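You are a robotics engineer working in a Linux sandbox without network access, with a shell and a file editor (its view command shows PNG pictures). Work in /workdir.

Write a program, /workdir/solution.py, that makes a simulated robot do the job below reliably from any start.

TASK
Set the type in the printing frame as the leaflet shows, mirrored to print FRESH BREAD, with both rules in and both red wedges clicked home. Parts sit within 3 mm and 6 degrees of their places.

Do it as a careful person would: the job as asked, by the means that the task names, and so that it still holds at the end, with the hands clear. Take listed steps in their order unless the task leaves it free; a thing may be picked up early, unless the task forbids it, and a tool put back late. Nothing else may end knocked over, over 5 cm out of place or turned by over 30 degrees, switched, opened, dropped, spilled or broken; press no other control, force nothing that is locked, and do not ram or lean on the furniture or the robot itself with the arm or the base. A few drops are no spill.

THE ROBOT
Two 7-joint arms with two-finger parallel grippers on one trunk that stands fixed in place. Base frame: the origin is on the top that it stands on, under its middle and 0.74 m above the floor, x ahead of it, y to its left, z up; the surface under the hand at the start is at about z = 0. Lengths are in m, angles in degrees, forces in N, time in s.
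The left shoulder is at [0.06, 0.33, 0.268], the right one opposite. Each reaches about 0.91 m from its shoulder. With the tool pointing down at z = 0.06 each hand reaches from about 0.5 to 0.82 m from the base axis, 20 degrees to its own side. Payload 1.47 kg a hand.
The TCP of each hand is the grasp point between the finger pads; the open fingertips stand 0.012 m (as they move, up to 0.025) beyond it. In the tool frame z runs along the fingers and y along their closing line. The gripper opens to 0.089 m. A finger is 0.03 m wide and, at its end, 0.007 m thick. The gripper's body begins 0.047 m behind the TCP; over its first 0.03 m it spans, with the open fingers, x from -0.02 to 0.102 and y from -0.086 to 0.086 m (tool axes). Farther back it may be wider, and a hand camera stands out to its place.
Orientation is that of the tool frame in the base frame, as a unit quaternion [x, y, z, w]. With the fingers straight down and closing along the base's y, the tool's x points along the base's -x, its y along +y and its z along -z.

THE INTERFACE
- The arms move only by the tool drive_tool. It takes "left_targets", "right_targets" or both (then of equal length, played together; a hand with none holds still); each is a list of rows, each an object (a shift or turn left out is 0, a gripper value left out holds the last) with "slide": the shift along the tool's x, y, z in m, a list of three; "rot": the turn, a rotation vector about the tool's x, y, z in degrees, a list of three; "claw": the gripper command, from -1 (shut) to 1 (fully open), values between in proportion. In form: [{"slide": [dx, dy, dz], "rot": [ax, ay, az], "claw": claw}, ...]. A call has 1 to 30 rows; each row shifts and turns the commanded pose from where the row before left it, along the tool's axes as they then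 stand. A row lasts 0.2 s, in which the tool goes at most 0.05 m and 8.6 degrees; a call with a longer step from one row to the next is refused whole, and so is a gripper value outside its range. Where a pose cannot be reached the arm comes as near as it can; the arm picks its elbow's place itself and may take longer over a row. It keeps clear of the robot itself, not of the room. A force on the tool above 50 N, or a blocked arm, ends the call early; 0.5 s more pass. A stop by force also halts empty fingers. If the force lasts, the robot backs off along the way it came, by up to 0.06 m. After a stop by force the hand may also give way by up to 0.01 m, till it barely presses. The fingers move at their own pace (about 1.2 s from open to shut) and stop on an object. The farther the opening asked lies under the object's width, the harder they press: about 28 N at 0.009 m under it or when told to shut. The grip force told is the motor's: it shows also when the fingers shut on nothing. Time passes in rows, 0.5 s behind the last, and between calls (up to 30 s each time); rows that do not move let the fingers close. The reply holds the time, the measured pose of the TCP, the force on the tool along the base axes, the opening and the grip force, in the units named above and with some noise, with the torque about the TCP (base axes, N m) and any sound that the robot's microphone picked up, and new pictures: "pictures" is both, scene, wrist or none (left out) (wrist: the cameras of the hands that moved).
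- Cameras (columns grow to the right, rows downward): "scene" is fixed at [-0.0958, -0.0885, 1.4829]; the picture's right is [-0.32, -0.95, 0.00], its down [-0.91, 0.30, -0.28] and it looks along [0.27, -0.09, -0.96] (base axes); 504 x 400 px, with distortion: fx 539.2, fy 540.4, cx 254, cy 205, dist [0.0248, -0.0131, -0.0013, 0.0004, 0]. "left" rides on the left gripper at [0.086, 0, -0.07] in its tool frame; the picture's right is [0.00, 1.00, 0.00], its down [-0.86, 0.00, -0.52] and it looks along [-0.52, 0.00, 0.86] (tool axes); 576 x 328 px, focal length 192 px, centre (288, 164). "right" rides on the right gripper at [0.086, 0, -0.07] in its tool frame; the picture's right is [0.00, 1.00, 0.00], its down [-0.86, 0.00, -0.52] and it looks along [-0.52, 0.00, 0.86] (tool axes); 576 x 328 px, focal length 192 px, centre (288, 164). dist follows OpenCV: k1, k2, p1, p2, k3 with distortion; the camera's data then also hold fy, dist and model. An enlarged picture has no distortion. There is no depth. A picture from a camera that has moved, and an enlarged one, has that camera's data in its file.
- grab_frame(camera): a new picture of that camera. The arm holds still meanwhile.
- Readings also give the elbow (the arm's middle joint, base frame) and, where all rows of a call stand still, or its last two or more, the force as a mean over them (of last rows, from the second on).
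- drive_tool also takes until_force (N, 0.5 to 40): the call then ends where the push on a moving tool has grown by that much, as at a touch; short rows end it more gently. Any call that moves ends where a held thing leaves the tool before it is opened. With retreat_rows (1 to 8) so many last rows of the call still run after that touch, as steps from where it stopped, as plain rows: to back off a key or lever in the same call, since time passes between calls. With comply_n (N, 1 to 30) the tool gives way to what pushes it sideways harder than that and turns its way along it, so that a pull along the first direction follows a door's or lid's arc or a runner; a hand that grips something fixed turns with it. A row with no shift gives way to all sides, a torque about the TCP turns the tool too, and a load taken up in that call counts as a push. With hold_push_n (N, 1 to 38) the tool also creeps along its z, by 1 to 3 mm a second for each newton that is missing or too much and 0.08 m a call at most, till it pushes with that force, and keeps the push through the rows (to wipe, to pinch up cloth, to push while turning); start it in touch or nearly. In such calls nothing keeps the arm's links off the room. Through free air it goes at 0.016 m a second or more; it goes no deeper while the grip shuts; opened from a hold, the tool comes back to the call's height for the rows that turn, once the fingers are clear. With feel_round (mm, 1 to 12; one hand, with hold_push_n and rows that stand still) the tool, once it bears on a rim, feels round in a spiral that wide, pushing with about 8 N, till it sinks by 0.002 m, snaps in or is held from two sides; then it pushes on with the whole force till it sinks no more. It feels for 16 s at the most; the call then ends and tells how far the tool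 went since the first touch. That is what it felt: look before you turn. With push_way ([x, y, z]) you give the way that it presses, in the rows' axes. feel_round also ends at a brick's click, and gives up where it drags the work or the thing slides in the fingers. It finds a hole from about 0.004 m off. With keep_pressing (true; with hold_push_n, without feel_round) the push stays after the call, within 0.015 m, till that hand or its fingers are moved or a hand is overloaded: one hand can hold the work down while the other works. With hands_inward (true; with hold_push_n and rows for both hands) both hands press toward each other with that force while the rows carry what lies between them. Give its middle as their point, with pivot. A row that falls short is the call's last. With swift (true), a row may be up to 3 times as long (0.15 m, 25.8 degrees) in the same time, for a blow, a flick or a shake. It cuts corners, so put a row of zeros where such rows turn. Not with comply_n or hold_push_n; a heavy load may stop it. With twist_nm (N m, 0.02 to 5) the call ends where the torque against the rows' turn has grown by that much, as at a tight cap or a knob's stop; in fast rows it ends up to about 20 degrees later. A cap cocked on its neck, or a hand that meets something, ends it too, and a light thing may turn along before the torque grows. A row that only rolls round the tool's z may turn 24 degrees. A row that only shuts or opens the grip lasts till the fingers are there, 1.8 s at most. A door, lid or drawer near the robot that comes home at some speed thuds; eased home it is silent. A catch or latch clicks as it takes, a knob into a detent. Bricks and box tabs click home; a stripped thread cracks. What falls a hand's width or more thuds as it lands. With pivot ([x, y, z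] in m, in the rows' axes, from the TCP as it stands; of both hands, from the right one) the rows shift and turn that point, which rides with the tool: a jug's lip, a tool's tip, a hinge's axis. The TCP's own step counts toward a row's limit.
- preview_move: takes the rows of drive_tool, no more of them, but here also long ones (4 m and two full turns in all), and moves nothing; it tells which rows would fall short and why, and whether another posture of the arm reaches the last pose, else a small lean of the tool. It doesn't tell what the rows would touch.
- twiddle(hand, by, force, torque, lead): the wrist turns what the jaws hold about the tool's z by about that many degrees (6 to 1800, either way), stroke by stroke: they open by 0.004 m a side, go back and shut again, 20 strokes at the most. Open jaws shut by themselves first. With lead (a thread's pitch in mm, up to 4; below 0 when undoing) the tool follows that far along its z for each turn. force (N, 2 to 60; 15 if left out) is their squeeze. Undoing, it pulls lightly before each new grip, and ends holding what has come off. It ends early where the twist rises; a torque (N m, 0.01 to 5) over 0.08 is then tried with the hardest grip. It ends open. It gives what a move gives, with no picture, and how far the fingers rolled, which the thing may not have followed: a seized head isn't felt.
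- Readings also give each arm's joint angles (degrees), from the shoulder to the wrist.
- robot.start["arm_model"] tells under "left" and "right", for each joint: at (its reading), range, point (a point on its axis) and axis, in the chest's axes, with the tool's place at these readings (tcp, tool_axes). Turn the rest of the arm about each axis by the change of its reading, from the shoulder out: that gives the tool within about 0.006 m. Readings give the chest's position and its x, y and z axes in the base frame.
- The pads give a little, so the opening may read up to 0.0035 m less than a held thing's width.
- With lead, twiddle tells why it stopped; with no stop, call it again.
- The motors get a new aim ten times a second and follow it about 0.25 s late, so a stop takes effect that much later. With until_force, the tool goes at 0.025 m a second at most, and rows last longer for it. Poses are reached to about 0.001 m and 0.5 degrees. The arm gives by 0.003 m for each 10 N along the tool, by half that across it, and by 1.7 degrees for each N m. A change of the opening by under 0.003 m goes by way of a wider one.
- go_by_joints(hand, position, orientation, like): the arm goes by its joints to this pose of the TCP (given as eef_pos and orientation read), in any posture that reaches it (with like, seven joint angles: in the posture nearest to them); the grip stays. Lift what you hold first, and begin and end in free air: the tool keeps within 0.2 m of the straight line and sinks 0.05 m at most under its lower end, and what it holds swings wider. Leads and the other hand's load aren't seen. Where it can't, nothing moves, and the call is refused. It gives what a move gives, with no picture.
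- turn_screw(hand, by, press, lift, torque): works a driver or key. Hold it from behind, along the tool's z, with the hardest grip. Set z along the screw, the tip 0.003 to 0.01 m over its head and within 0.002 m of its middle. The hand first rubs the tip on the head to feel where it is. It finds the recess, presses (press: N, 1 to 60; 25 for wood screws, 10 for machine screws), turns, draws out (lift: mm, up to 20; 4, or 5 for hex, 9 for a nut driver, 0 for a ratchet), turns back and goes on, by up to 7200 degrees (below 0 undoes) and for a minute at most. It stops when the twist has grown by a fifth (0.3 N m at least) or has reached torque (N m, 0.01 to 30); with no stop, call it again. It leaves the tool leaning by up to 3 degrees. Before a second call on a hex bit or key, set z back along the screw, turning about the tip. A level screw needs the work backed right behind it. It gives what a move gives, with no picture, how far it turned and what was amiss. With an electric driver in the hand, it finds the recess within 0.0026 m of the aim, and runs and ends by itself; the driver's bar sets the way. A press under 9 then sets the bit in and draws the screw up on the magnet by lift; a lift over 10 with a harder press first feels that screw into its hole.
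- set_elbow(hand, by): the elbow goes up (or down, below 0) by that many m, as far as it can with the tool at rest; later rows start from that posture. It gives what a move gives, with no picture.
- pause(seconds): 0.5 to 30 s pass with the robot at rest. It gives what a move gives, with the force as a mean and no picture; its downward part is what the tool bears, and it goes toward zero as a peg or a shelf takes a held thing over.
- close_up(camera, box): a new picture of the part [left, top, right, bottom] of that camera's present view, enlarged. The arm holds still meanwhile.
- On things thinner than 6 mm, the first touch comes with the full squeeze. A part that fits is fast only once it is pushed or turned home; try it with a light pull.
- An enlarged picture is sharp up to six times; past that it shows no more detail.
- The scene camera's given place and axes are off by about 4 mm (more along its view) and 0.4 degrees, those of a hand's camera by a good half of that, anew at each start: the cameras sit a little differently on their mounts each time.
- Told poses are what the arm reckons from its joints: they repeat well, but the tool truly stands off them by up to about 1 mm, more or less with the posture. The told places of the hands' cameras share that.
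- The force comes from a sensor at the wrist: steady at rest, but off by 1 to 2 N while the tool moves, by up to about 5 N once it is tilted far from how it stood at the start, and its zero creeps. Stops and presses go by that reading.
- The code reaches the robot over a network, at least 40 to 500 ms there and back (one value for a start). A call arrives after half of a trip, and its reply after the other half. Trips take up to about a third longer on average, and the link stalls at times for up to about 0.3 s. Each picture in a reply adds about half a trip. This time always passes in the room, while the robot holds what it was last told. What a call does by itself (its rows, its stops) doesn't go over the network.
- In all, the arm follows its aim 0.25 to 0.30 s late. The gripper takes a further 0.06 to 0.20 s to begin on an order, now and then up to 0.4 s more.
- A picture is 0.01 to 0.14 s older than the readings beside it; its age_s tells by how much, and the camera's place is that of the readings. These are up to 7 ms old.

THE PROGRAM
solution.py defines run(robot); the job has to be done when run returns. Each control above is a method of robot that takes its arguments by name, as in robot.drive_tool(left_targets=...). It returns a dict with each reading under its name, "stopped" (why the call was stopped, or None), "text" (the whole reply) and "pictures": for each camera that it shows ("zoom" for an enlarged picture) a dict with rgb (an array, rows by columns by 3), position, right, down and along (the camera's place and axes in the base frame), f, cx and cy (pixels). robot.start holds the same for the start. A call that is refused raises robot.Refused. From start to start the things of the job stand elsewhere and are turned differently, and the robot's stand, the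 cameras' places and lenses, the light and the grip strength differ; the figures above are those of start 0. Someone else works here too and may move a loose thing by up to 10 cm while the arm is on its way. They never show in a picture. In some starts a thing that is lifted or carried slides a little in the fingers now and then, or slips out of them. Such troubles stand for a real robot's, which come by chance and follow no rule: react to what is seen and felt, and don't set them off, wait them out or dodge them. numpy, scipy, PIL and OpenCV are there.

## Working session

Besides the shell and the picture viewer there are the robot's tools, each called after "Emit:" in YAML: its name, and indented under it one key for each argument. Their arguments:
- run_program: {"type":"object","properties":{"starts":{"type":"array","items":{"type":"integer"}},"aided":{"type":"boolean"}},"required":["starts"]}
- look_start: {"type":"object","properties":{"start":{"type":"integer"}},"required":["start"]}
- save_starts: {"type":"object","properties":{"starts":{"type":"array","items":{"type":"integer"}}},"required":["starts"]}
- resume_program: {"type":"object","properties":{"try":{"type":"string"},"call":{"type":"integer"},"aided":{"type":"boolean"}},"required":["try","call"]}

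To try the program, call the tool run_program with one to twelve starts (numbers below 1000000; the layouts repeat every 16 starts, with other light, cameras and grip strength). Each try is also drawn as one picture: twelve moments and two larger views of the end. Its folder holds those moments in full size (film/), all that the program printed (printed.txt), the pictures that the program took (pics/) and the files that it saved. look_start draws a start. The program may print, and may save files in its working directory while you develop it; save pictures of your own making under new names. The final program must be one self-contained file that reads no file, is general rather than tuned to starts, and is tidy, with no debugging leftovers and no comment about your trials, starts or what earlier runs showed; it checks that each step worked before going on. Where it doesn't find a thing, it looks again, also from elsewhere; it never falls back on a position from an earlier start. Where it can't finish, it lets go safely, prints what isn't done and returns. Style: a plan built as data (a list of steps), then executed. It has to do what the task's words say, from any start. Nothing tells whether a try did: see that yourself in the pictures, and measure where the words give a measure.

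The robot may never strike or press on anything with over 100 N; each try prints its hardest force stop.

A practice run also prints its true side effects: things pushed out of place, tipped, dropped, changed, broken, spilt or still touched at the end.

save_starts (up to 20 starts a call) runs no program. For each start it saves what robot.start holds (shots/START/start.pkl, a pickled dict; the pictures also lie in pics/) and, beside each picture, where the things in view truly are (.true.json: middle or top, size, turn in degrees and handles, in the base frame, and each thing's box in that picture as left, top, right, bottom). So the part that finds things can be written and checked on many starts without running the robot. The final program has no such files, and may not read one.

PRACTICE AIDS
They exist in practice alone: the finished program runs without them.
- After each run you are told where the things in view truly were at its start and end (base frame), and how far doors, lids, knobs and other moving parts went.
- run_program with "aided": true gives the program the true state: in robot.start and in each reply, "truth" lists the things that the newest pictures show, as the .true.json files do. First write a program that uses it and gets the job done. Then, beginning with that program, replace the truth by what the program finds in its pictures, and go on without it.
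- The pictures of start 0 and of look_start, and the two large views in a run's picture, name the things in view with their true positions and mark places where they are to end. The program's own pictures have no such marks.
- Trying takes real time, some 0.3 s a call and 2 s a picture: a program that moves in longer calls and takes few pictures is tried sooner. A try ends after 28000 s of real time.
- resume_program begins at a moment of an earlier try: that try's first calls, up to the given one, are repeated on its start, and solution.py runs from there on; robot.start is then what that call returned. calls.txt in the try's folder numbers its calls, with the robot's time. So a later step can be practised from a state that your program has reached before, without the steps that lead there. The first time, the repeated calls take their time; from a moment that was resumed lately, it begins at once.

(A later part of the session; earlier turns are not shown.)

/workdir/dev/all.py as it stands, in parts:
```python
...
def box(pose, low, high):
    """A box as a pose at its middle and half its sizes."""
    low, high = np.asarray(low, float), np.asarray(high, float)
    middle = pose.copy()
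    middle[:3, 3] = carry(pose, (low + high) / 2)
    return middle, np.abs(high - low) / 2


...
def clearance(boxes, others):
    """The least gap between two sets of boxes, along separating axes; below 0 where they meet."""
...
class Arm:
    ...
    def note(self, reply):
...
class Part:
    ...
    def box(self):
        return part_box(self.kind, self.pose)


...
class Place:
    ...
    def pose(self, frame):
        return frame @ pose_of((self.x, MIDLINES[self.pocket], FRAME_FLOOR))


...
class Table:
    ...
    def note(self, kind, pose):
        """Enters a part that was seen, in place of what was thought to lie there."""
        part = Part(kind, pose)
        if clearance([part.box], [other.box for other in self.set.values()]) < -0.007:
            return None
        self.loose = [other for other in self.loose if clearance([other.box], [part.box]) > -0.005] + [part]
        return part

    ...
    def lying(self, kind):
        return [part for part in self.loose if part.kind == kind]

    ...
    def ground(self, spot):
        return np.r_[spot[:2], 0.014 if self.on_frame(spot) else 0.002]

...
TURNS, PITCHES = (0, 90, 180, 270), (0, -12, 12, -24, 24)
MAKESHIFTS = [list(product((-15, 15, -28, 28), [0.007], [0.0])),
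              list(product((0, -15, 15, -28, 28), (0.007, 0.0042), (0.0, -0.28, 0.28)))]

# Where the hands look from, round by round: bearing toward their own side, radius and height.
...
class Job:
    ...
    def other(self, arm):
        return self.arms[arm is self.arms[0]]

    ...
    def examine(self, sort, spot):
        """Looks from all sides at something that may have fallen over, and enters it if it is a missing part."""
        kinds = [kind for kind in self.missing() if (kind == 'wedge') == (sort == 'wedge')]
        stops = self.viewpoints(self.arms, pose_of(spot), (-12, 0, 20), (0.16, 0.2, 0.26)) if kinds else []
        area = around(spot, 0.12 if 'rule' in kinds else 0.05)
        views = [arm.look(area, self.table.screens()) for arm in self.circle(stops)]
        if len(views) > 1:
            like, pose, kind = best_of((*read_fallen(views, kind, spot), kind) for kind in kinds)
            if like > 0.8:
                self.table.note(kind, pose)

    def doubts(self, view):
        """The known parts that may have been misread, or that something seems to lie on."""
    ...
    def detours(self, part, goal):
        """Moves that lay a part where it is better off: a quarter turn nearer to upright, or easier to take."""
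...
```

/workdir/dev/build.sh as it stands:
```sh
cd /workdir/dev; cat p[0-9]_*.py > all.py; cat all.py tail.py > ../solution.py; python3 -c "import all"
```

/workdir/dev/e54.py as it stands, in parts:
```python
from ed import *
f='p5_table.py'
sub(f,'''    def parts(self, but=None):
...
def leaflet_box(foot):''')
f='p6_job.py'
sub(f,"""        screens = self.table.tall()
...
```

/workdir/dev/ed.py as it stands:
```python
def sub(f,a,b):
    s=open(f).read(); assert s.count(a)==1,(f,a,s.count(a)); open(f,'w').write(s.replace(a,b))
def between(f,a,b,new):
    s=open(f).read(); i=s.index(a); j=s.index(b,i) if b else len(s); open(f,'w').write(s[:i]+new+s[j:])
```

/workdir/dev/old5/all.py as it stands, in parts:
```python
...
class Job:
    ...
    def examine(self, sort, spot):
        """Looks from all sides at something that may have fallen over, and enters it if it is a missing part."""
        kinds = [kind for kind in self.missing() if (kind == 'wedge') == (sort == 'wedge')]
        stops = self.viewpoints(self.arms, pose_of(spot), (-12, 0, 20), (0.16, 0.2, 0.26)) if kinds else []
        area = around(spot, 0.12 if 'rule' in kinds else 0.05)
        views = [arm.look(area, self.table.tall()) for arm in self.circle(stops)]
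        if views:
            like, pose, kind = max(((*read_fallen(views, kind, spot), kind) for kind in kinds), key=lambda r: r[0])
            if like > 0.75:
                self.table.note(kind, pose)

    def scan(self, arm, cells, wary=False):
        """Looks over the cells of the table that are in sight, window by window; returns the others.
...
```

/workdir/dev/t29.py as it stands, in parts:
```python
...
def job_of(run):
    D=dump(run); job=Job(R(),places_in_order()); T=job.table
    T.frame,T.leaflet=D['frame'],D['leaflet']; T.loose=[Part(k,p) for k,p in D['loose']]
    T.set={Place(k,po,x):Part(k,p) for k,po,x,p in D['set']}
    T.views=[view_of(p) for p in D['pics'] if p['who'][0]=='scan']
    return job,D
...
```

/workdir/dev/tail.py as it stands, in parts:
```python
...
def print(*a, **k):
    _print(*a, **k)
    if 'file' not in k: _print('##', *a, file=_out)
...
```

```bash
cd /workdir/runs/029_start162; cut -c1-230 log.txt | grep -v "identify.*None" | grep -v "^    fit\|settle" | head -n 150
```

```text
> find_parts ([ 0.36 -0.15  0.05]) t=1266 cpu=1 sw [19, 6]
  < identify (right, type, [ 0.32 -0.25  0.01]) -> Part(R <0.3243 -0.2470 -0.0096 y-89.9 t8.3>)
> examine (type, [ 0.38 -0.17  0.01]) t=1273 cpu=5 sw [19, 17]
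    fallen rule [21, 22, 23, 24] 0.954 near end <0.3741 -0.1380 0.0190 y98.2 t1.7> | near end 0.954 t2, near end 0.951 t4, near end 0.821 t2, near end 0.806 t1, foot 0.476 t7, foot 0.476 t7, foot 0.461 t5
> examine (type, [0.34 0.02 0.  ]) t=1318 cpu=19 sw [1, 4]
    fallen rule [25, 26, 27, 28] 0.590 near end <0.2922 0.0945 0.0002 y-98.5 t2.3> | near end 0.590 t2, near end 0.511 t2, near end 0.508 t9, near end 0.484 t3, near end 0.450 t4, near end 0.426 t1, foot 0.424 t19
> examine (type, [0.34 0.02 0.  ]) t=1359 cpu=34 sw [15, 32]
    fallen rule [29, 30, 31, 32] 0.570 near end <0.2931 0.0947 0.0009 y-98.4 t3.2> | near end 0.570 t3, near end 0.491 t7, near end 0.485 t6, near end 0.477 t1, near end 0.475 t0, near end 0.474 t8, foot 0.399 t18
  < identify (left, type, [ 0.45 -0.23  0.  ]) -> Part(rule <0.4768 -0.1984 -0.0014 y59.1 t1.2>)
> set_part (the rule in the far slot) t=1436 cpu=49 sw [10, 14]
> find_parts (None) t=1436 cpu=49 sw [10, 14]
> pick (Move(0.1 left Hold(kind='rule', face='near end', turn=0, pitch=0, slant=0, depth=0.007, slide=-0.28) <0.3630 -0.1396 0.0250 y98.5 t90.0> <0.4288 -0.0900 0.0060 y90.0 t90.0>)) t=1436 cpu=51 sw [10, 14]
    sketch rule [41] {'height': 0.0005} 0.970 near end <0.3732 -0.1396 0.0192 y98.1 t2.4>
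    drive 6 {'until_force': 6} <0.3671 -0.0952 0.0495 y98.0 t180.0> F [-1.2, -0.5, 0.8] w 0.0328  
> put_down (left, <0.4288 -0.0900 0.0060 y90.0 t90.0>) t=1452 cpu=51 sw [8, 14]
    drive 15 {'until_force': 4} <0.4406 -0.0456 0.0307 y89.8 t179.7> F [-0.9, -1.2, 1.2] w 0.0232 row 13 (left hand): TOUCH 
> find_parts (None) t=1461 cpu=51 sw [6, 14]
> pick (Move(0.3 right Hold(kind='rule', face='foot', turn=0, pitch=0, slant=0, depth=0.007, slide=0.0) <0.4768 -0.1984 -0.0014 y-120.9 t0.0> <0.3808 -0.2049 0.0080 y-90.0 t0.0>)) t=1467 cpu=51 sw [22, 14]
    drive 7 {'until_force': 6} <0.4761 -0.1983 0.0374 y-120.9 t179.9> F [-0.3, 0.2, 0.0] w 0.0237  
DROP the rule in the far slot lean 50 <0.2741 -0.1485 0.0606 y-111.4 t50.0> frame-local [-50.33 -36.8   48.61]
TRUTH {'name': 'letter s block', 'centre': [0.337, -0.179, 0.02], 'size': [0.03, 0.036, 0.023], 'yaw': -90.0, 'tilt': 0, 'foot_top_z': [0.008, 0.031]}
TRUTH {'name': 'letter h block', 'centre': [0.337, -0.149, 0.02], 'size': [0.03, 0.036, 0.023], 'yaw': -91.0, 'tilt': 0, 'foot_top_z': [0.008, 0.031]}
TRUTH {'name': 'letter e block', 'centre': [0.282, -0.21, 0.02], 'size': [0.029, 0.036, 0.023], 'yaw': -90.0, 'tilt': 0, 'foot_top_z': [0.008, 0.031]}
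TRUTH {'name': 'letter a block', 'centre': [0.284, -0.179, 0.02], 'size': [0.033, 0.036, 0.023], 'yaw': -90.0, 'tilt': 0, 'foot_top_z': [0.008, 0.031]}
TRUTH {'name': 'letter d block', 'centre': [0.283, -0.147, 0.02], 'size': [0.031, 0.036, 0.023], 'yaw': -90.0, 'tilt': 0, 'foot_top_z': [0.008, 0.031]}
TRUTH {'name': 'line rule', 'centre': [0.202, -0.14, 0.006], 'size': [0.16, 0.012, 0.023], 'yaw': -94.0, 'tilt': 90, 'foot_top_z': [0.0, 0.012]}
TRUTH {'name': 'locking wedge', 'centre': [0.337, -0.124, 0.019], 'size': [0.02, 0.036, 0.021], 'yaw': -90.0, 'tilt': 0, 'foot_top_z': [0.008, 0.029]}
TRUTH {'name': 'locking wedge', 'centre': [0.283, -0.12, 0.019], 'size': [0.02, 0.036, 0.021], 'yaw': -90.0, 'tilt': 0, 'foot_top_z': [0.008, 0.029]}
## Trouble with the rule in the far slot: the rule slipped out of the fingers.
> find_parts ([ 0.25 -0.14  0.11]) t=1494 cpu=51 sw [22, 46]
> examine (type, [ 0.2  -0.14  0.  ]) t=1499 cpu=53 sw [22, 13]
    fallen rule [53, 54, 55, 56] 0.959 near end <0.2027 -0.1387 -0.0004 y86.0 t0.5> | near end 0.962 t0, near end 0.959 t0, near end 0.837 t6, near end 0.832 t1, foot 0.294 t4, foot 0.294 t4, foot 0.236 t2
> pick (Move(12.0 right Hold(kind='rule', face='near end', turn=180, pitch=-30, slant=0, depth=0.007, slide=0.0) <0.4288 -0.0900 0.0060 y90.0 t90.0> <0.4512 -0.1200 0.0801 y-0.0 t90.0>)) t=1521 cpu=69 sw [22, 34]
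    sketch rule [57] {'height': 0.0005} 0.985 near end <0.4413 -0.0879 0.0001 y89.7 t0.8>
    drive 7 {'until_force': 6} <0.4425 -0.0754 0.0301 y-90.2 t150.2> F [-0.7, 0.0, -0.9] w 0.0336  
> put_down (right, <0.4512 -0.1200 0.0801 y-0.0 t90.0>) t=1550 cpu=69 sw [22, 27]
    HIGH CARRY 0.1412034285714286 [33.6   0.46  0.08 56.22] -> [  31.67    0.44    0.14 -121.67]
    drive 15 {'until_force': 4} <0.4392 -0.0963 0.0943 y90.3 t120.0> F [-0.8, -0.4, -1.1] w 0.0232 row 14 (right hand): TOUCH 
> find_parts (None) t=1567 cpu=69 sw [22, 26]
    straighten right [34.5, -76.1, -44.5, 131.8, -59.2, 101.9, 51.7] -> [-79.9, -37.6, 18.9, 137.2, 15.0, 64.9, -13.3] 3.1s None
> pick (Move(12.1 left Hold(kind='rule', face='left side', turn=0, pitch=-30, slant=0, depth=0.007, slide=0.0) <0.4512 -0.1200 0.0801 y-0.0 t90.0> <0.4400 -0.0900 0.0000 y90.0 t0.0>)) t=1576 cpu=70 sw [22, 19]
    sketch rule [58] {'height': 0.0005} 0.844 left side <0.4413 -0.1196 -0.0000 y2.0 t0.4>
    drive 7 {'until_force': 6} <0.4278 -0.1209 0.1520 y2.1 t150.1> F [-1.3, -1.4, 0.2] w 0.0232  
> put_down (left, <0.4400 -0.0900 0.0000 y90.0 t0.0>) t=1594 cpu=70 sw [15, 19]
    HIGH CARRY 0.2005 [ -50.77    0.58    0.2  -127.23] -> [-42.5    0.52   0.07 -47.5 ]
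    drive 15 {'until_force': 4} <0.4402 -0.0182 0.0251 y89.9 t120.1> F [-1.5, -0.4, 1.4] w 0.012 row 15 (left hand): TOUCH 
> find_parts (None) t=1609 cpu=70 sw [17, 19]
> pick (Move(0.2 left Hold(kind='rule', face='foot', turn=180, pitch=0, slant=0, depth=0.007, slide=0.0) <0.4400 -0.0900 0.0000 y-90.0 t0.0> <0.3808 -0.2049 0.0080 y-90.0 t0.0>)) t=1609 cpu=70 sw [17, 19]
    drive 6 {'until_force': 6} <0.4409 -0.0899 0.0372 y89.4 t179.6> F [-0.7, -0.4, 1.0] w 0.0232  
DROP the rule in the far slot lean 0 <0.2946 -0.2161 0.0486 y18.7 t0.0> frame-local [ 17.28 -16.37  48.61]
TRUTH {'name': 'letter f block', 'centre': [0.338, -0.269, 0.02], 'size': [0.026, 0.036, 0.023], 'yaw': -90.0, 'tilt': 0, 'foot_top_z': [0.008, 0.031]}
TRUTH {'name': 'letter r block', 'centre': [0.338, -0.24, 0.02], 'size': [0.032, 0.036, 0.023], 'yaw': -90.0, 'tilt': 0, 'foot_top_z': [0.008, 0.031]}
TRUTH {'name': 'letter e block', 'centre': [0.337, -0.209, 0.02], 'size': [0.029, 0.036, 0.023], 'yaw': -91.0, 'tilt': 0, 'foot_top_z': [0.008, 0.031]}
TRUTH {'name': 'letter b block', 'centre': [0.283, -0.271, 0.02], 'size': [0.031, 0.036, 0.023], 'yaw': -90.0, 'tilt': 0, 'foot_top_z': [0.008, 0.031]}
TRUTH {'name': 'letter r block', 'centre': [0.283, -0.24, 0.02], 'size': [0.032, 0.036, 0.023], 'yaw': -90.0, 'tilt': 0, 'foot_top_z': [0.008, 0.031]}
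TRUTH {'name': 'letter a block', 'centre': [0.283, -0.179, 0.02], 'size': [0.033, 0.036, 0.023], 'yaw': -90.0, 'tilt': 0, 'foot_top_z': [0.008, 0.031]}
TRUTH {'name': 'line rule', 'centre': [0.296, -0.236, 0.037], 'size': [0.16, 0.012, 0.023], 'yaw': 16.0, 'tilt': 90, 'foot_top_z': [0.031, 0.043]}
## Trouble with the rule in the far slot: the rule slipped out of the fingers.
> find_parts ([ 0.29 -0.22  0.09]) t=1632 cpu=71 sw [24, 19]
    straighten left [12.5, -57.5, -42.9, 134.6, -44.4, 81.8, 38.7] -> [-80.2, -38.3, 19.3, 137.9, 15.4, 64.3, -13.7] 2.7s None
> examine (type, [ 0.29 -0.23  0.01]) t=1649 cpu=72 sw [19, 51]
    fallen rule [67, 68, 69, 70] 0.869 near end <0.2972 -0.2356 0.0312 y16.1 t0.2> | near end 0.869 t0, near end 0.764 t1, foot 0.742 t34, foot 0.742 t34, near end 0.732 t7, near end 0.631 t3, foot 0.562 t11
> pick (Move(12.7 right Hold(kind='rule', face='near end', turn=180, pitch=-30, slant=0, depth=0.007, slide=0.0) <0.2941 -0.2248 0.0372 y16.1 t90.0> <0.4400 -0.1988 0.0801 y90.0 t90.0>)) t=1686 cpu=86 sw [3, 36]
    sketch rule [71] {'height': 0.0005} 0.834 near end <0.2981 -0.2357 0.0313 y16.3 t0.4>
    drive 7 {'until_force': 6} <0.3100 -0.2338 0.0608 y-163.3 t149.8> F [0.2, 0.1, -0.9] w 0.0333  
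> put_down (right, <0.4400 -0.1988 0.0801 y90.0 t90.0>) t=1713 cpu=87 sw [3, 94]
    HIGH CARRY 0.1412034285714286 [21.05  0.27  0.08 -4.96] -> [ 18.42   0.38   0.14 -18.42]
    drive 15 {'until_force': 4} <0.4165 -0.2112 0.0931 y180.0 t119.9> F [0.2, 0.3, 1.4] w 0.0232 row 14 (right hand): TOUCH 
    straighten right [-158.9, 64.1, 135.6, 133.4, -50.3, 89.0, 44.0] -> [-80.4, -38.7, 19.4, 137.6, 15.4, 64.7, -13.4] 4.4s None
> find_parts (None) t=1735 cpu=87 sw [3, 19]
> pick (Move(11.9 right Hold(kind='rule', face='right side', turn=180, pitch=-30, slant=0, depth=0.007, slide=0.0) <0.4400 -0.1988 0.0801 y-90.0 t90.0> <0.4400 -0.0900 0.0000 y90.0 t0.0>)) t=1735 cpu=87 sw [3, 19]
    sketch rule [72] {'height': 0.0005} 0.942 left side <0.4430 -0.2136 -0.0003 y88.7 t0.9>
    drive 8 {'until_force': 6} <0.4429 -0.2273 0.1512 y88.8 t149.9> F [0.6, 0.4, 0.5] w 0.0232  
> put_down (right, <0.4400 -0.0900 0.0000 y90.0 t0.0>) t=1748 cpu=88 sw [3, 59]
    HIGH CARRY 0.19618564705882352 [  15.1     0.4     0.2  -106.65] -> [23.88  0.42  0.07 66.12]
    drive 14 {'until_force': 4} <0.4402 -0.1615 0.0276 y-90.0 t119.8> F [1.1, 0.5, 1.4] w 0.012 row 12 (right hand): TOUCH 
> find_parts (None) t=1765 cpu=88 sw [3, 16]
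> pick (Move(0.2 left Hold(kind='rule', face='foot', turn=180, pitch=0, slant=0, depth=0.007, slide=0.0) <0.4400 -0.0900 0.0000 y-90.0 t0.0> <0.3808 -0.2049 0.0080 y-90.0 t0.0>)) t=1770 cpu=88 sw [3, 21]
    drive 6 {'until_force': 6} <0.4398 -0.0888 0.0371 y89.7 t179.7> F [-1.0, -0.3, 0.7] w 0.0232  
DROP the rule in the far slot lean 0 <0.3336 -0.2276 0.0486 y137.1 t0.0> frame-local [28.78 22.63 48.61]
TRUTH {'name': 'line rule', 'centre': [0.347, -0.218, 0.037], 'size': [0.16, 0.012, 0.023], 'yaw': 140.0, 'tilt': 90, 'foot_top_z': [0.031, 0.043]}
## Trouble with the rule in the far slot: the rule slipped out of the fingers.
> find_parts ([ 0.33 -0.23  0.09]) t=1798 cpu=88 sw [54, 21]
> examine (type, [ 0.33 -0.21  0.01]) t=1813 cpu=91 sw [18, 56]
    fallen rule [87, 88, 89, 90] 0.775 near end <0.3474 -0.2197 0.0288 y140.1 t7.2> | near end 0.775 t7, near end 0.676 t9, foot 0.640 t24, foot 0.640 t24, near end 0.598 t5, near end 0.572 t4, foot 0.510 t8
> examine (type, [ 0.33 -0.21  0.01]) t=1853 cpu=105 sw [2, 45]
    fallen rule [91, 92, 93, 94] 0.816 near end <0.3470 -0.2186 0.0300 y139.9 t6.2> | near end 0.816 t6, near end 0.675 t9, foot 0.640 t22, foot 0.640 t22, near end 0.606 t5, near end 0.591 t4, foot 0.518 t6
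> pick (Move(12.7 right Hold(kind='rule', face='far end', turn=180, pitch=-30, slant=0, depth=0.007, slide=0.0) <0.3401 -0.2266 0.0371 y153.9 t96.0> <0.4400 -0.2212 0.0801 y-90.0 t90.0>)) t=1900 cpu=120 sw [18, 47]
    sketch rule [95] {'height': 0.0005} 0.797 near end <0.3473 -0.2192 0.0305 y139.5 t6.1>
    drive 7 {'until_force': 6} <0.3596 -0.2233 0.0603 y139.6 t149.7> F [0.4, 0.0, -1.0] w 0.0328  
> put_down (right, <0.4400 -0.2212 0.0801 y-90.0 t90.0>) t=1928 cpu=120 sw [18, 98]
    HIGH CARRY 0.1412034285714286 [ 19.5    0.32   0.08 -59.88] -> [ 18.8    0.38   0.14 -18.8 ]
    drive 15 {'until_force': 4} <0.4161 -0.2088 0.0925 y-179.7 t120.0> F [0.3, -0.4, 1.2] w 0.0237 row 14 (right hand): TOUCH 
    straighten right [-158.5, 64.4, 135.1, 133.2, -50.7, 88.9, 44.0] -> [-79.8, -37.6, 18.8, 137.2, 15.1, 64.7, -13.4] 3.6s None
> find_parts (None) t=1950 cpu=120 sw [18, 19]
> pick (Move(11.7 right Hold(kind='rule', face='right side', turn=180, pitch=-30, slant=0, depth=0.007, slide=0.0) <0.4400 -0.2212 0.0801 y90.0 t90.0> <0.4400 -0.0900 0.0000 y90.0 t0.0>)) t=1950 cpu=121 sw [18, 19]
TRUTH {'name': 'letter s block', 'centre': [0.337, -0.179, 0.02], 'size': [0.03, 0.036, 0.023], 'yaw': -91.0, 'tilt': 0, 'foot_top_z': [0.008, 0.031]}
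    sketch rule [96] {'height': 0.0005} 0.935 left side <0.4392 -0.2052 -0.0006 y-85.8 t0.8>
    drive 8 {'until_force': 6} <0.4383 -0.1911 0.1502 y-85.8 t149.7> F [-0.5, -0.8, -1.3] w 0.0237  
> put_down (right, <0.4400 -0.0900 0.0000 y90.0 t0.0>) t=1965 cpu=121 sw [18, 70]
    HIGH CARRY 0.19275699999999998 [20.14  0.4   0.2  74.1 ] -> [23.88  0.42  0.07 66.12]
    drive 15 {'until_force': 4} <0.4401 -0.1609 0.0273 y-90.2 t120.1> F [0.9, -0.3, 1.9] w 0.012 row 13 (right hand): TOUCH 
> find_parts (None) t=1978 cpu=121 sw [18, 36]
    straighten right [-96.8, -42.3, 30.9, 136.5, 26.2, 68.2, -22.6] -> [-79.5, -37.3, 19.0, 137.4, 14.9, 64.1, -12.9] 1.3s None
> pick (Move(0.2 left Hold(kind='rule', face='foot', turn=180, pitch=0, slant=0, depth=0.007, slide=0.0) <0.4400 -0.0900 0.0000 y-90.0 t0.0> <0.3808 -0.2049 0.0080 y-90.0 t0.0>)) t=1984 cpu=122 sw [18, 19]
    drive 6 {'until_force': 6} <0.4407 -0.0892 0.0379 y89.8 t179.8> F [-0.6, -0.6, 0.6] w 0.0237  
> insert (left, the rule in the far slot) t=2000 cpu=122 sw [17, 19]
TRUTH {'name': 'line rule', 'centre': [0.38, -0.206, 0.059], 'size': [0.16, 0.012, 0.023], 'yaw': 90.0, 'tilt': 0, 'foot_top_z': [0.047, 0.071]}
TRUTH {'name': 'line rule', 'centre': [0.38, -0.205, 0.059], 'size': [0.16, 0.012, 0.023], 'yaw': 90.0, 'tilt': 0, 'foot_top_z': [0.047, 0.071]}
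    drive 4 {'until_force': 6} <0.3809 -0.2051 0.0595 y90.2 t179.2> F [-0.3, -0.8, 0.2] w 0.012  
    drive 10 {'until_force': 4} <0.3801 -0.2041 0.0475 y90.2 t179.2> F [-0.3, -0.8, 0.8] w 0.012  
    drive 7 {'until_force': 4} <0.3805 -0.2051 0.0460 y90.2 t179.3> F [-0.9, -0.7, 1.8] w 0.012 row 5 (left hand): TOUCH 
  < insert  -> Part(rule <0.3798 -0.2059 0.0096 y-90.1 t0.4>)
TRUTH {'name': 'line rule', 'centre': [0.38, -0.205, 0.02], 'size': [0.16, 0.012, 0.023], 'yaw': 90.0, 'tilt': 0, 'foot_top_z': [0.008, 0.031]}
  < sits_well (left, the rule in the far slot) -> True
> set_part (the rule in the near slot) t=2020 cpu=123 sw [18, 19]
> find_parts (None) t=2020 cpu=123 sw [18, 19]
## Trouble with the rule in the near slot: the rule is out of reach.
> find_parts ([ 0.19 -0.14  0.01]) t=2020 cpu=123 sw [18, 19]
> examine (type, [ 0.2  -0.14  0.  ]) t=2037 cpu=125 sw [19, 47]
    fallen rule [113, 114, 115, 116] 0.965 near end <0.2030 -0.1395 -0.0007 y86.0 t0.6> | near end 0.965 t1, near end 0.964 t1, near end 0.846 t6, near end 0.843 t4, foot 0.281 t8, foot 0.281 t8, foot 0.261 t4
## Trouble with the rule in the near slot: the rule is out of reach.
> find_parts ([ 0.19 -0.14  0.01]) t=2060 cpu=140 sw [19, 13]
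> examine (type, [ 0.2  -0.14  0.  ]) t=2078 cpu=142 sw [19, 32]
    fallen rule [129, 130, 131, 132] 0.964 near end <0.2030 -0.1393 -0.0002 y86.0 t0.4> | near end 0.964 t0, near end 0.963 t2, near end 0.845 t3, near end 0.840 t1, foot 0.292 t9, foot 0.292 t9, foot 0.268 t7
## Trouble with the rule in the near slot: the rule is out of reach.
> find_parts ([ 0.19 -0.14  0.01]) t=2101 cpu=157 sw [19, 13]
> examine (type, [ 0.2  -0.14  0.  ]) t=2119 cpu=160 sw [19, 32]
    fallen rule [145, 146, 147, 148] 0.962 near end <0.2030 -0.1394 -0.0005 y86.0 t0.3> | near end 0.962 t0, near end 0.959 t2, near end 0.849 t3, near end 0.841 t6, foot 0.316 t4, foot 0.316 t4, foot 0.256 t2
## Trouble with the rule in the near slot: the rule is out of reach.
> find_parts ([ 0.19 -0.14  0.01]) t=2143 cpu=175 sw [19, 12]
> examine (type, [ 0.2  -0.14  0.  ]) t=2162 cpu=177 sw [19, 32]
    fallen rule [159, 160, 161, 162] 0.965 near end <0.2030 -0.1394 -0.0005 y86.0 t0.7> | near end 0.965 t1, near end 0.962 t1, near end 0.846 t2, near end 0.844 t7, foot 0.294 t10, foot 0.294 t10, foot 0.256 t6
## Trouble with the rule in the near slot: the rule is out of reach.
> find_parts ([ 0.19 -0.14  0.01]) t=2184 cpu=191 sw [19, 14]
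> examine (type, [ 0.2  -0.14  0.  ]) t=2201 cpu=193 sw [19, 33]
    fallen rule [175, 176, 177, 178] 0.953 near end <0.2030 -0.1392 -0.0004 y86.0 t1.0> | near end 0.957 t2, near end 0.953 t1, near end 0.839 t3, near end 0.834 t1, foot 0.294 t10, foot 0.294 t10, foot 0.242 t0
## Trouble with the rule in the near slot: the rule is out of reach.
> find_parts ([ 0.19 -0.14  0.01]) t=2224 cpu=207 sw [19, 13]
> examine (type, [ 0.2  -0.14  0.  ]) t=2241 cpu=209 sw [19, 32]
    fallen rule [189, 190, 191, 192] 0.961 near end <0.2031 -0.1392 -0.0001 y86.0 t0.5> | near end 0.963 t6, near end 0.961 t1, near end 0.837 t2, near end 0.836 t7, foot 0.299 t2, foot 0.299 t2, foot 0.238 t2
## Trouble with the rule in the near slot: the rule is out of reach.
> find_parts ([ 0.19 -0.14  0.01]) t=2263 cpu=223 sw [19, 14]
> examine (type, [ 0.2  -0.14  0.  ]) t=2281 cpu=225 sw [19, 32]
    fallen rule [204, 205, 206, 207] 0.962 near end <0.2031 -0.1393 -0.0002 y86.0 t1.0> | near end 0.962 t1, near end 0.962 t2, near end 0.837 t4, near end 0.831 t4, foot 0.289 t10, foot 0.289 t10, foot 0.254 t6
## Trouble with the rule in the near slot: the rule is out of reach.
> find_parts ([ 0.19 -0.14  0.01]) t=2303 cpu=238 sw [19, 13]
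> examine (type, [ 0.2  -0.14  0.  ]) t=2320 cpu=240 sw [19, 33]
    fallen rule [216, 217, 218, 219] 0.962 near end <0.2028 -0.1395 -0.0001 y86.0 t1.3> | near end 0.962 t0, near end 0.962 t1, near end 0.840 t3, near end 0.836 t4, foot 0.315 t4, foot 0.315 t4, foot 0.240 t2
## Trouble with the rule in the near slot: the rule is out of reach.
```

View /workdir/runs/029_start162/film.png

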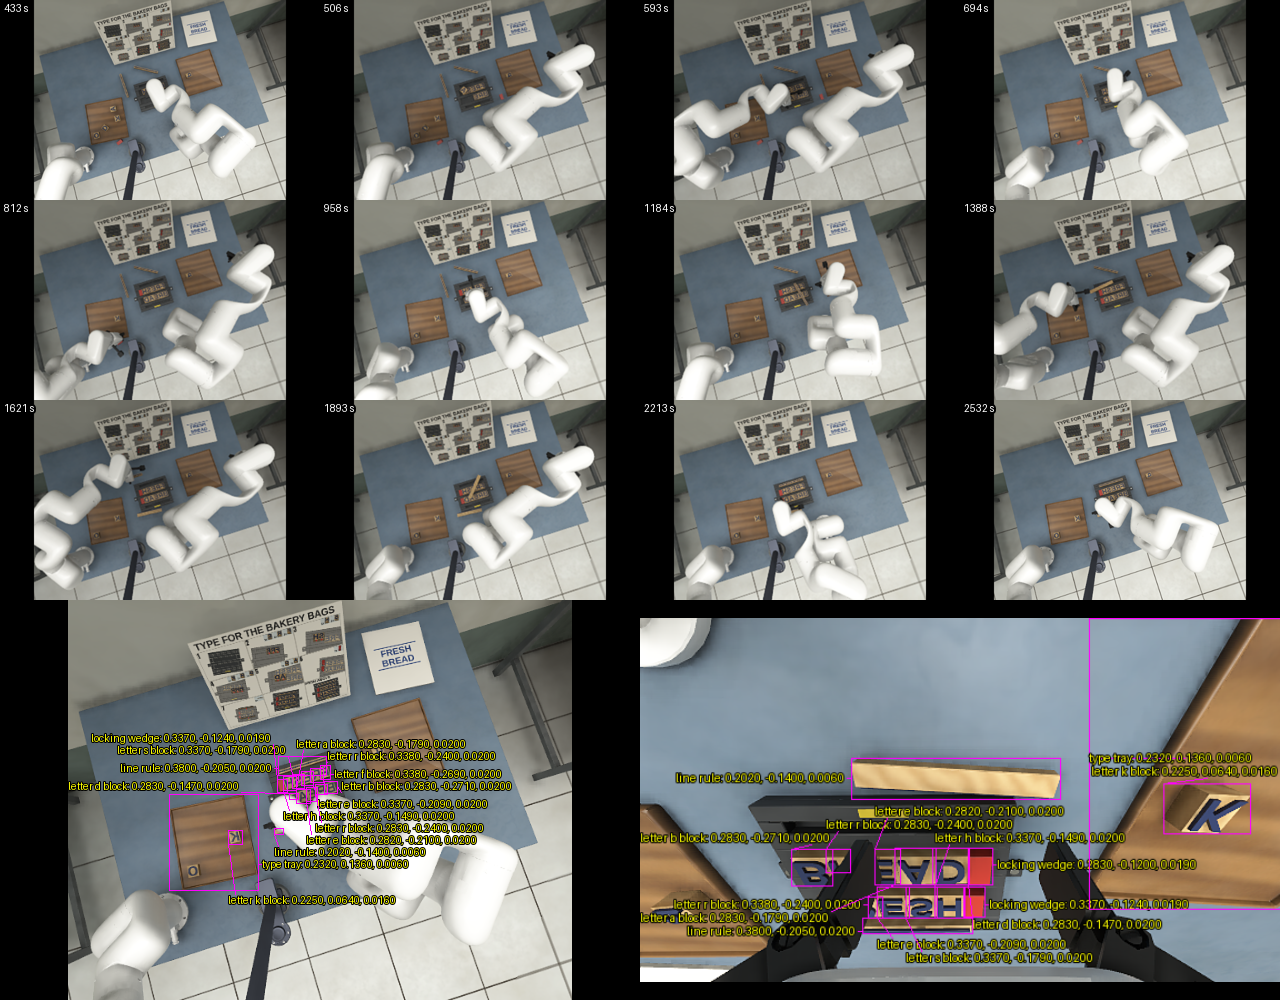

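```bash
cd /workdir/dev; python3 - <<'E'
from ed import *
sub('p6_job.py', """MAKESHIFTS = [list(product((-15, 15, -28, 28), [0.007], [0.0])),
              list(product((0, -15, 15, -28, 28), (0.007, 0.0042), (0.0, -0.28, 0.28)))]""",
"""MAKESHIFTS = [list(product((-15, 15, -28, 28), [0.007], [0.0])),
              list(product((0, -15, 15, -28, 28), (0.007, 0.0042), (0.0, -0.28, 0.28))),
              list(product((0, -15, 15), (0.007, 0.0042), (-0.44, 0.44)))]""")
sub('p6_job.py', """            if like > 0.8:
                self.table.note(kind, pose)

    def doubts""", """            if like > 0.75:
                self.table.note(kind, pose)

    def doubts""")
sub('p5_table.py', """        part = Part(kind, pose)
        if clearance([part.box], [other.box for other in self.set.values()]) < -0.007:
            return None""", """        part = Part(kind, pose)
        middle = part.box[0][:3, 3]
        if (middle[2] < self.ground(middle)[2] - 0.004
                or clearance([part.box], [other.box for other in self.set.values()]) < -0.007):
            return None""")
sub('p5_table.py', '''"""Enters a part that was seen, in place of what was thought to lie there."""''', '''"""Enters a part that was seen, in place of what was thought to lie there, unless it cannot be there."""''')
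E
sh build.sh; awk 'length>120' all.py; cat t29.py | head -40
```

```text
from d import *
import sys,time
class R:
    start=pickle.load(open('/workdir/shots/4/start.pkl','rb'))
    Refused=KeyError
def job_of(run):
    D=dump(run); job=Job(R(),places_in_order()); T=job.table
    T.frame,T.leaflet=D['frame'],D['leaflet']; T.loose=[Part(k,p) for k,p in D['loose']]
    T.set={Place(k,po,x):Part(k,p) for k,po,x,p in D['set']}
    T.views=[view_of(p) for p in D['pics'] if p['who'][0]=='scan']
    return job,D
if __name__=='__main__':
    job,D=job_of('018_start20'); T=job.table
    S=T.lying('S')[0]; print(offset_of(inverse(T.frame)@S.pose)*np.r_[1000,1000,1000,57.3,57.3,57.3])
    for turn in (0,90,180,270):
        for pitch in (0,-12,12,-24,24):
            h=Hold('S','foot',turn,pitch); f=[x for sp in (-0.004,SPARE) for x in finger_boxes(S.pose@h.tool,h.width+sp)]
            print(turn,pitch,'%.1f'%(1000*clearance(f,T.low(S))),[round(job.strain(a,S.pose@h.tool,h.width+SPARE,S),1) for a in job.arms])
    n=len(D['pics']); w=[view_of(D['pics'][i]) for i in range(n) if D['pics'][i]['who'][1]=='identify'][-4:]
    v.montage([overlay(x,'S',S.pose) for x in w],2,'/tmp/a.png',0.6,[0,1,2,3])
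```

```bash
cd /workdir/dev; cat > t60.py <<'E'
from t29 import *
job,D=job_of('029_start162'); T=job.table
print([(p.kind,p.pose[:3,3].round(3)) for p in T.loose])
part=T.lying('rule')[0]
place=job.places[-1]
t=time.time()
for m in islice(job.detours(part,place.pose(T.frame)),3): print(m.strain,m.arm.side,m.hold,m.end[:3,3])
print(time.time()-t)
E
python3 t60.py
```

```text
[('rule', array([ 0.19, -0.14,  0.01]))]
1.5907325744628906
```

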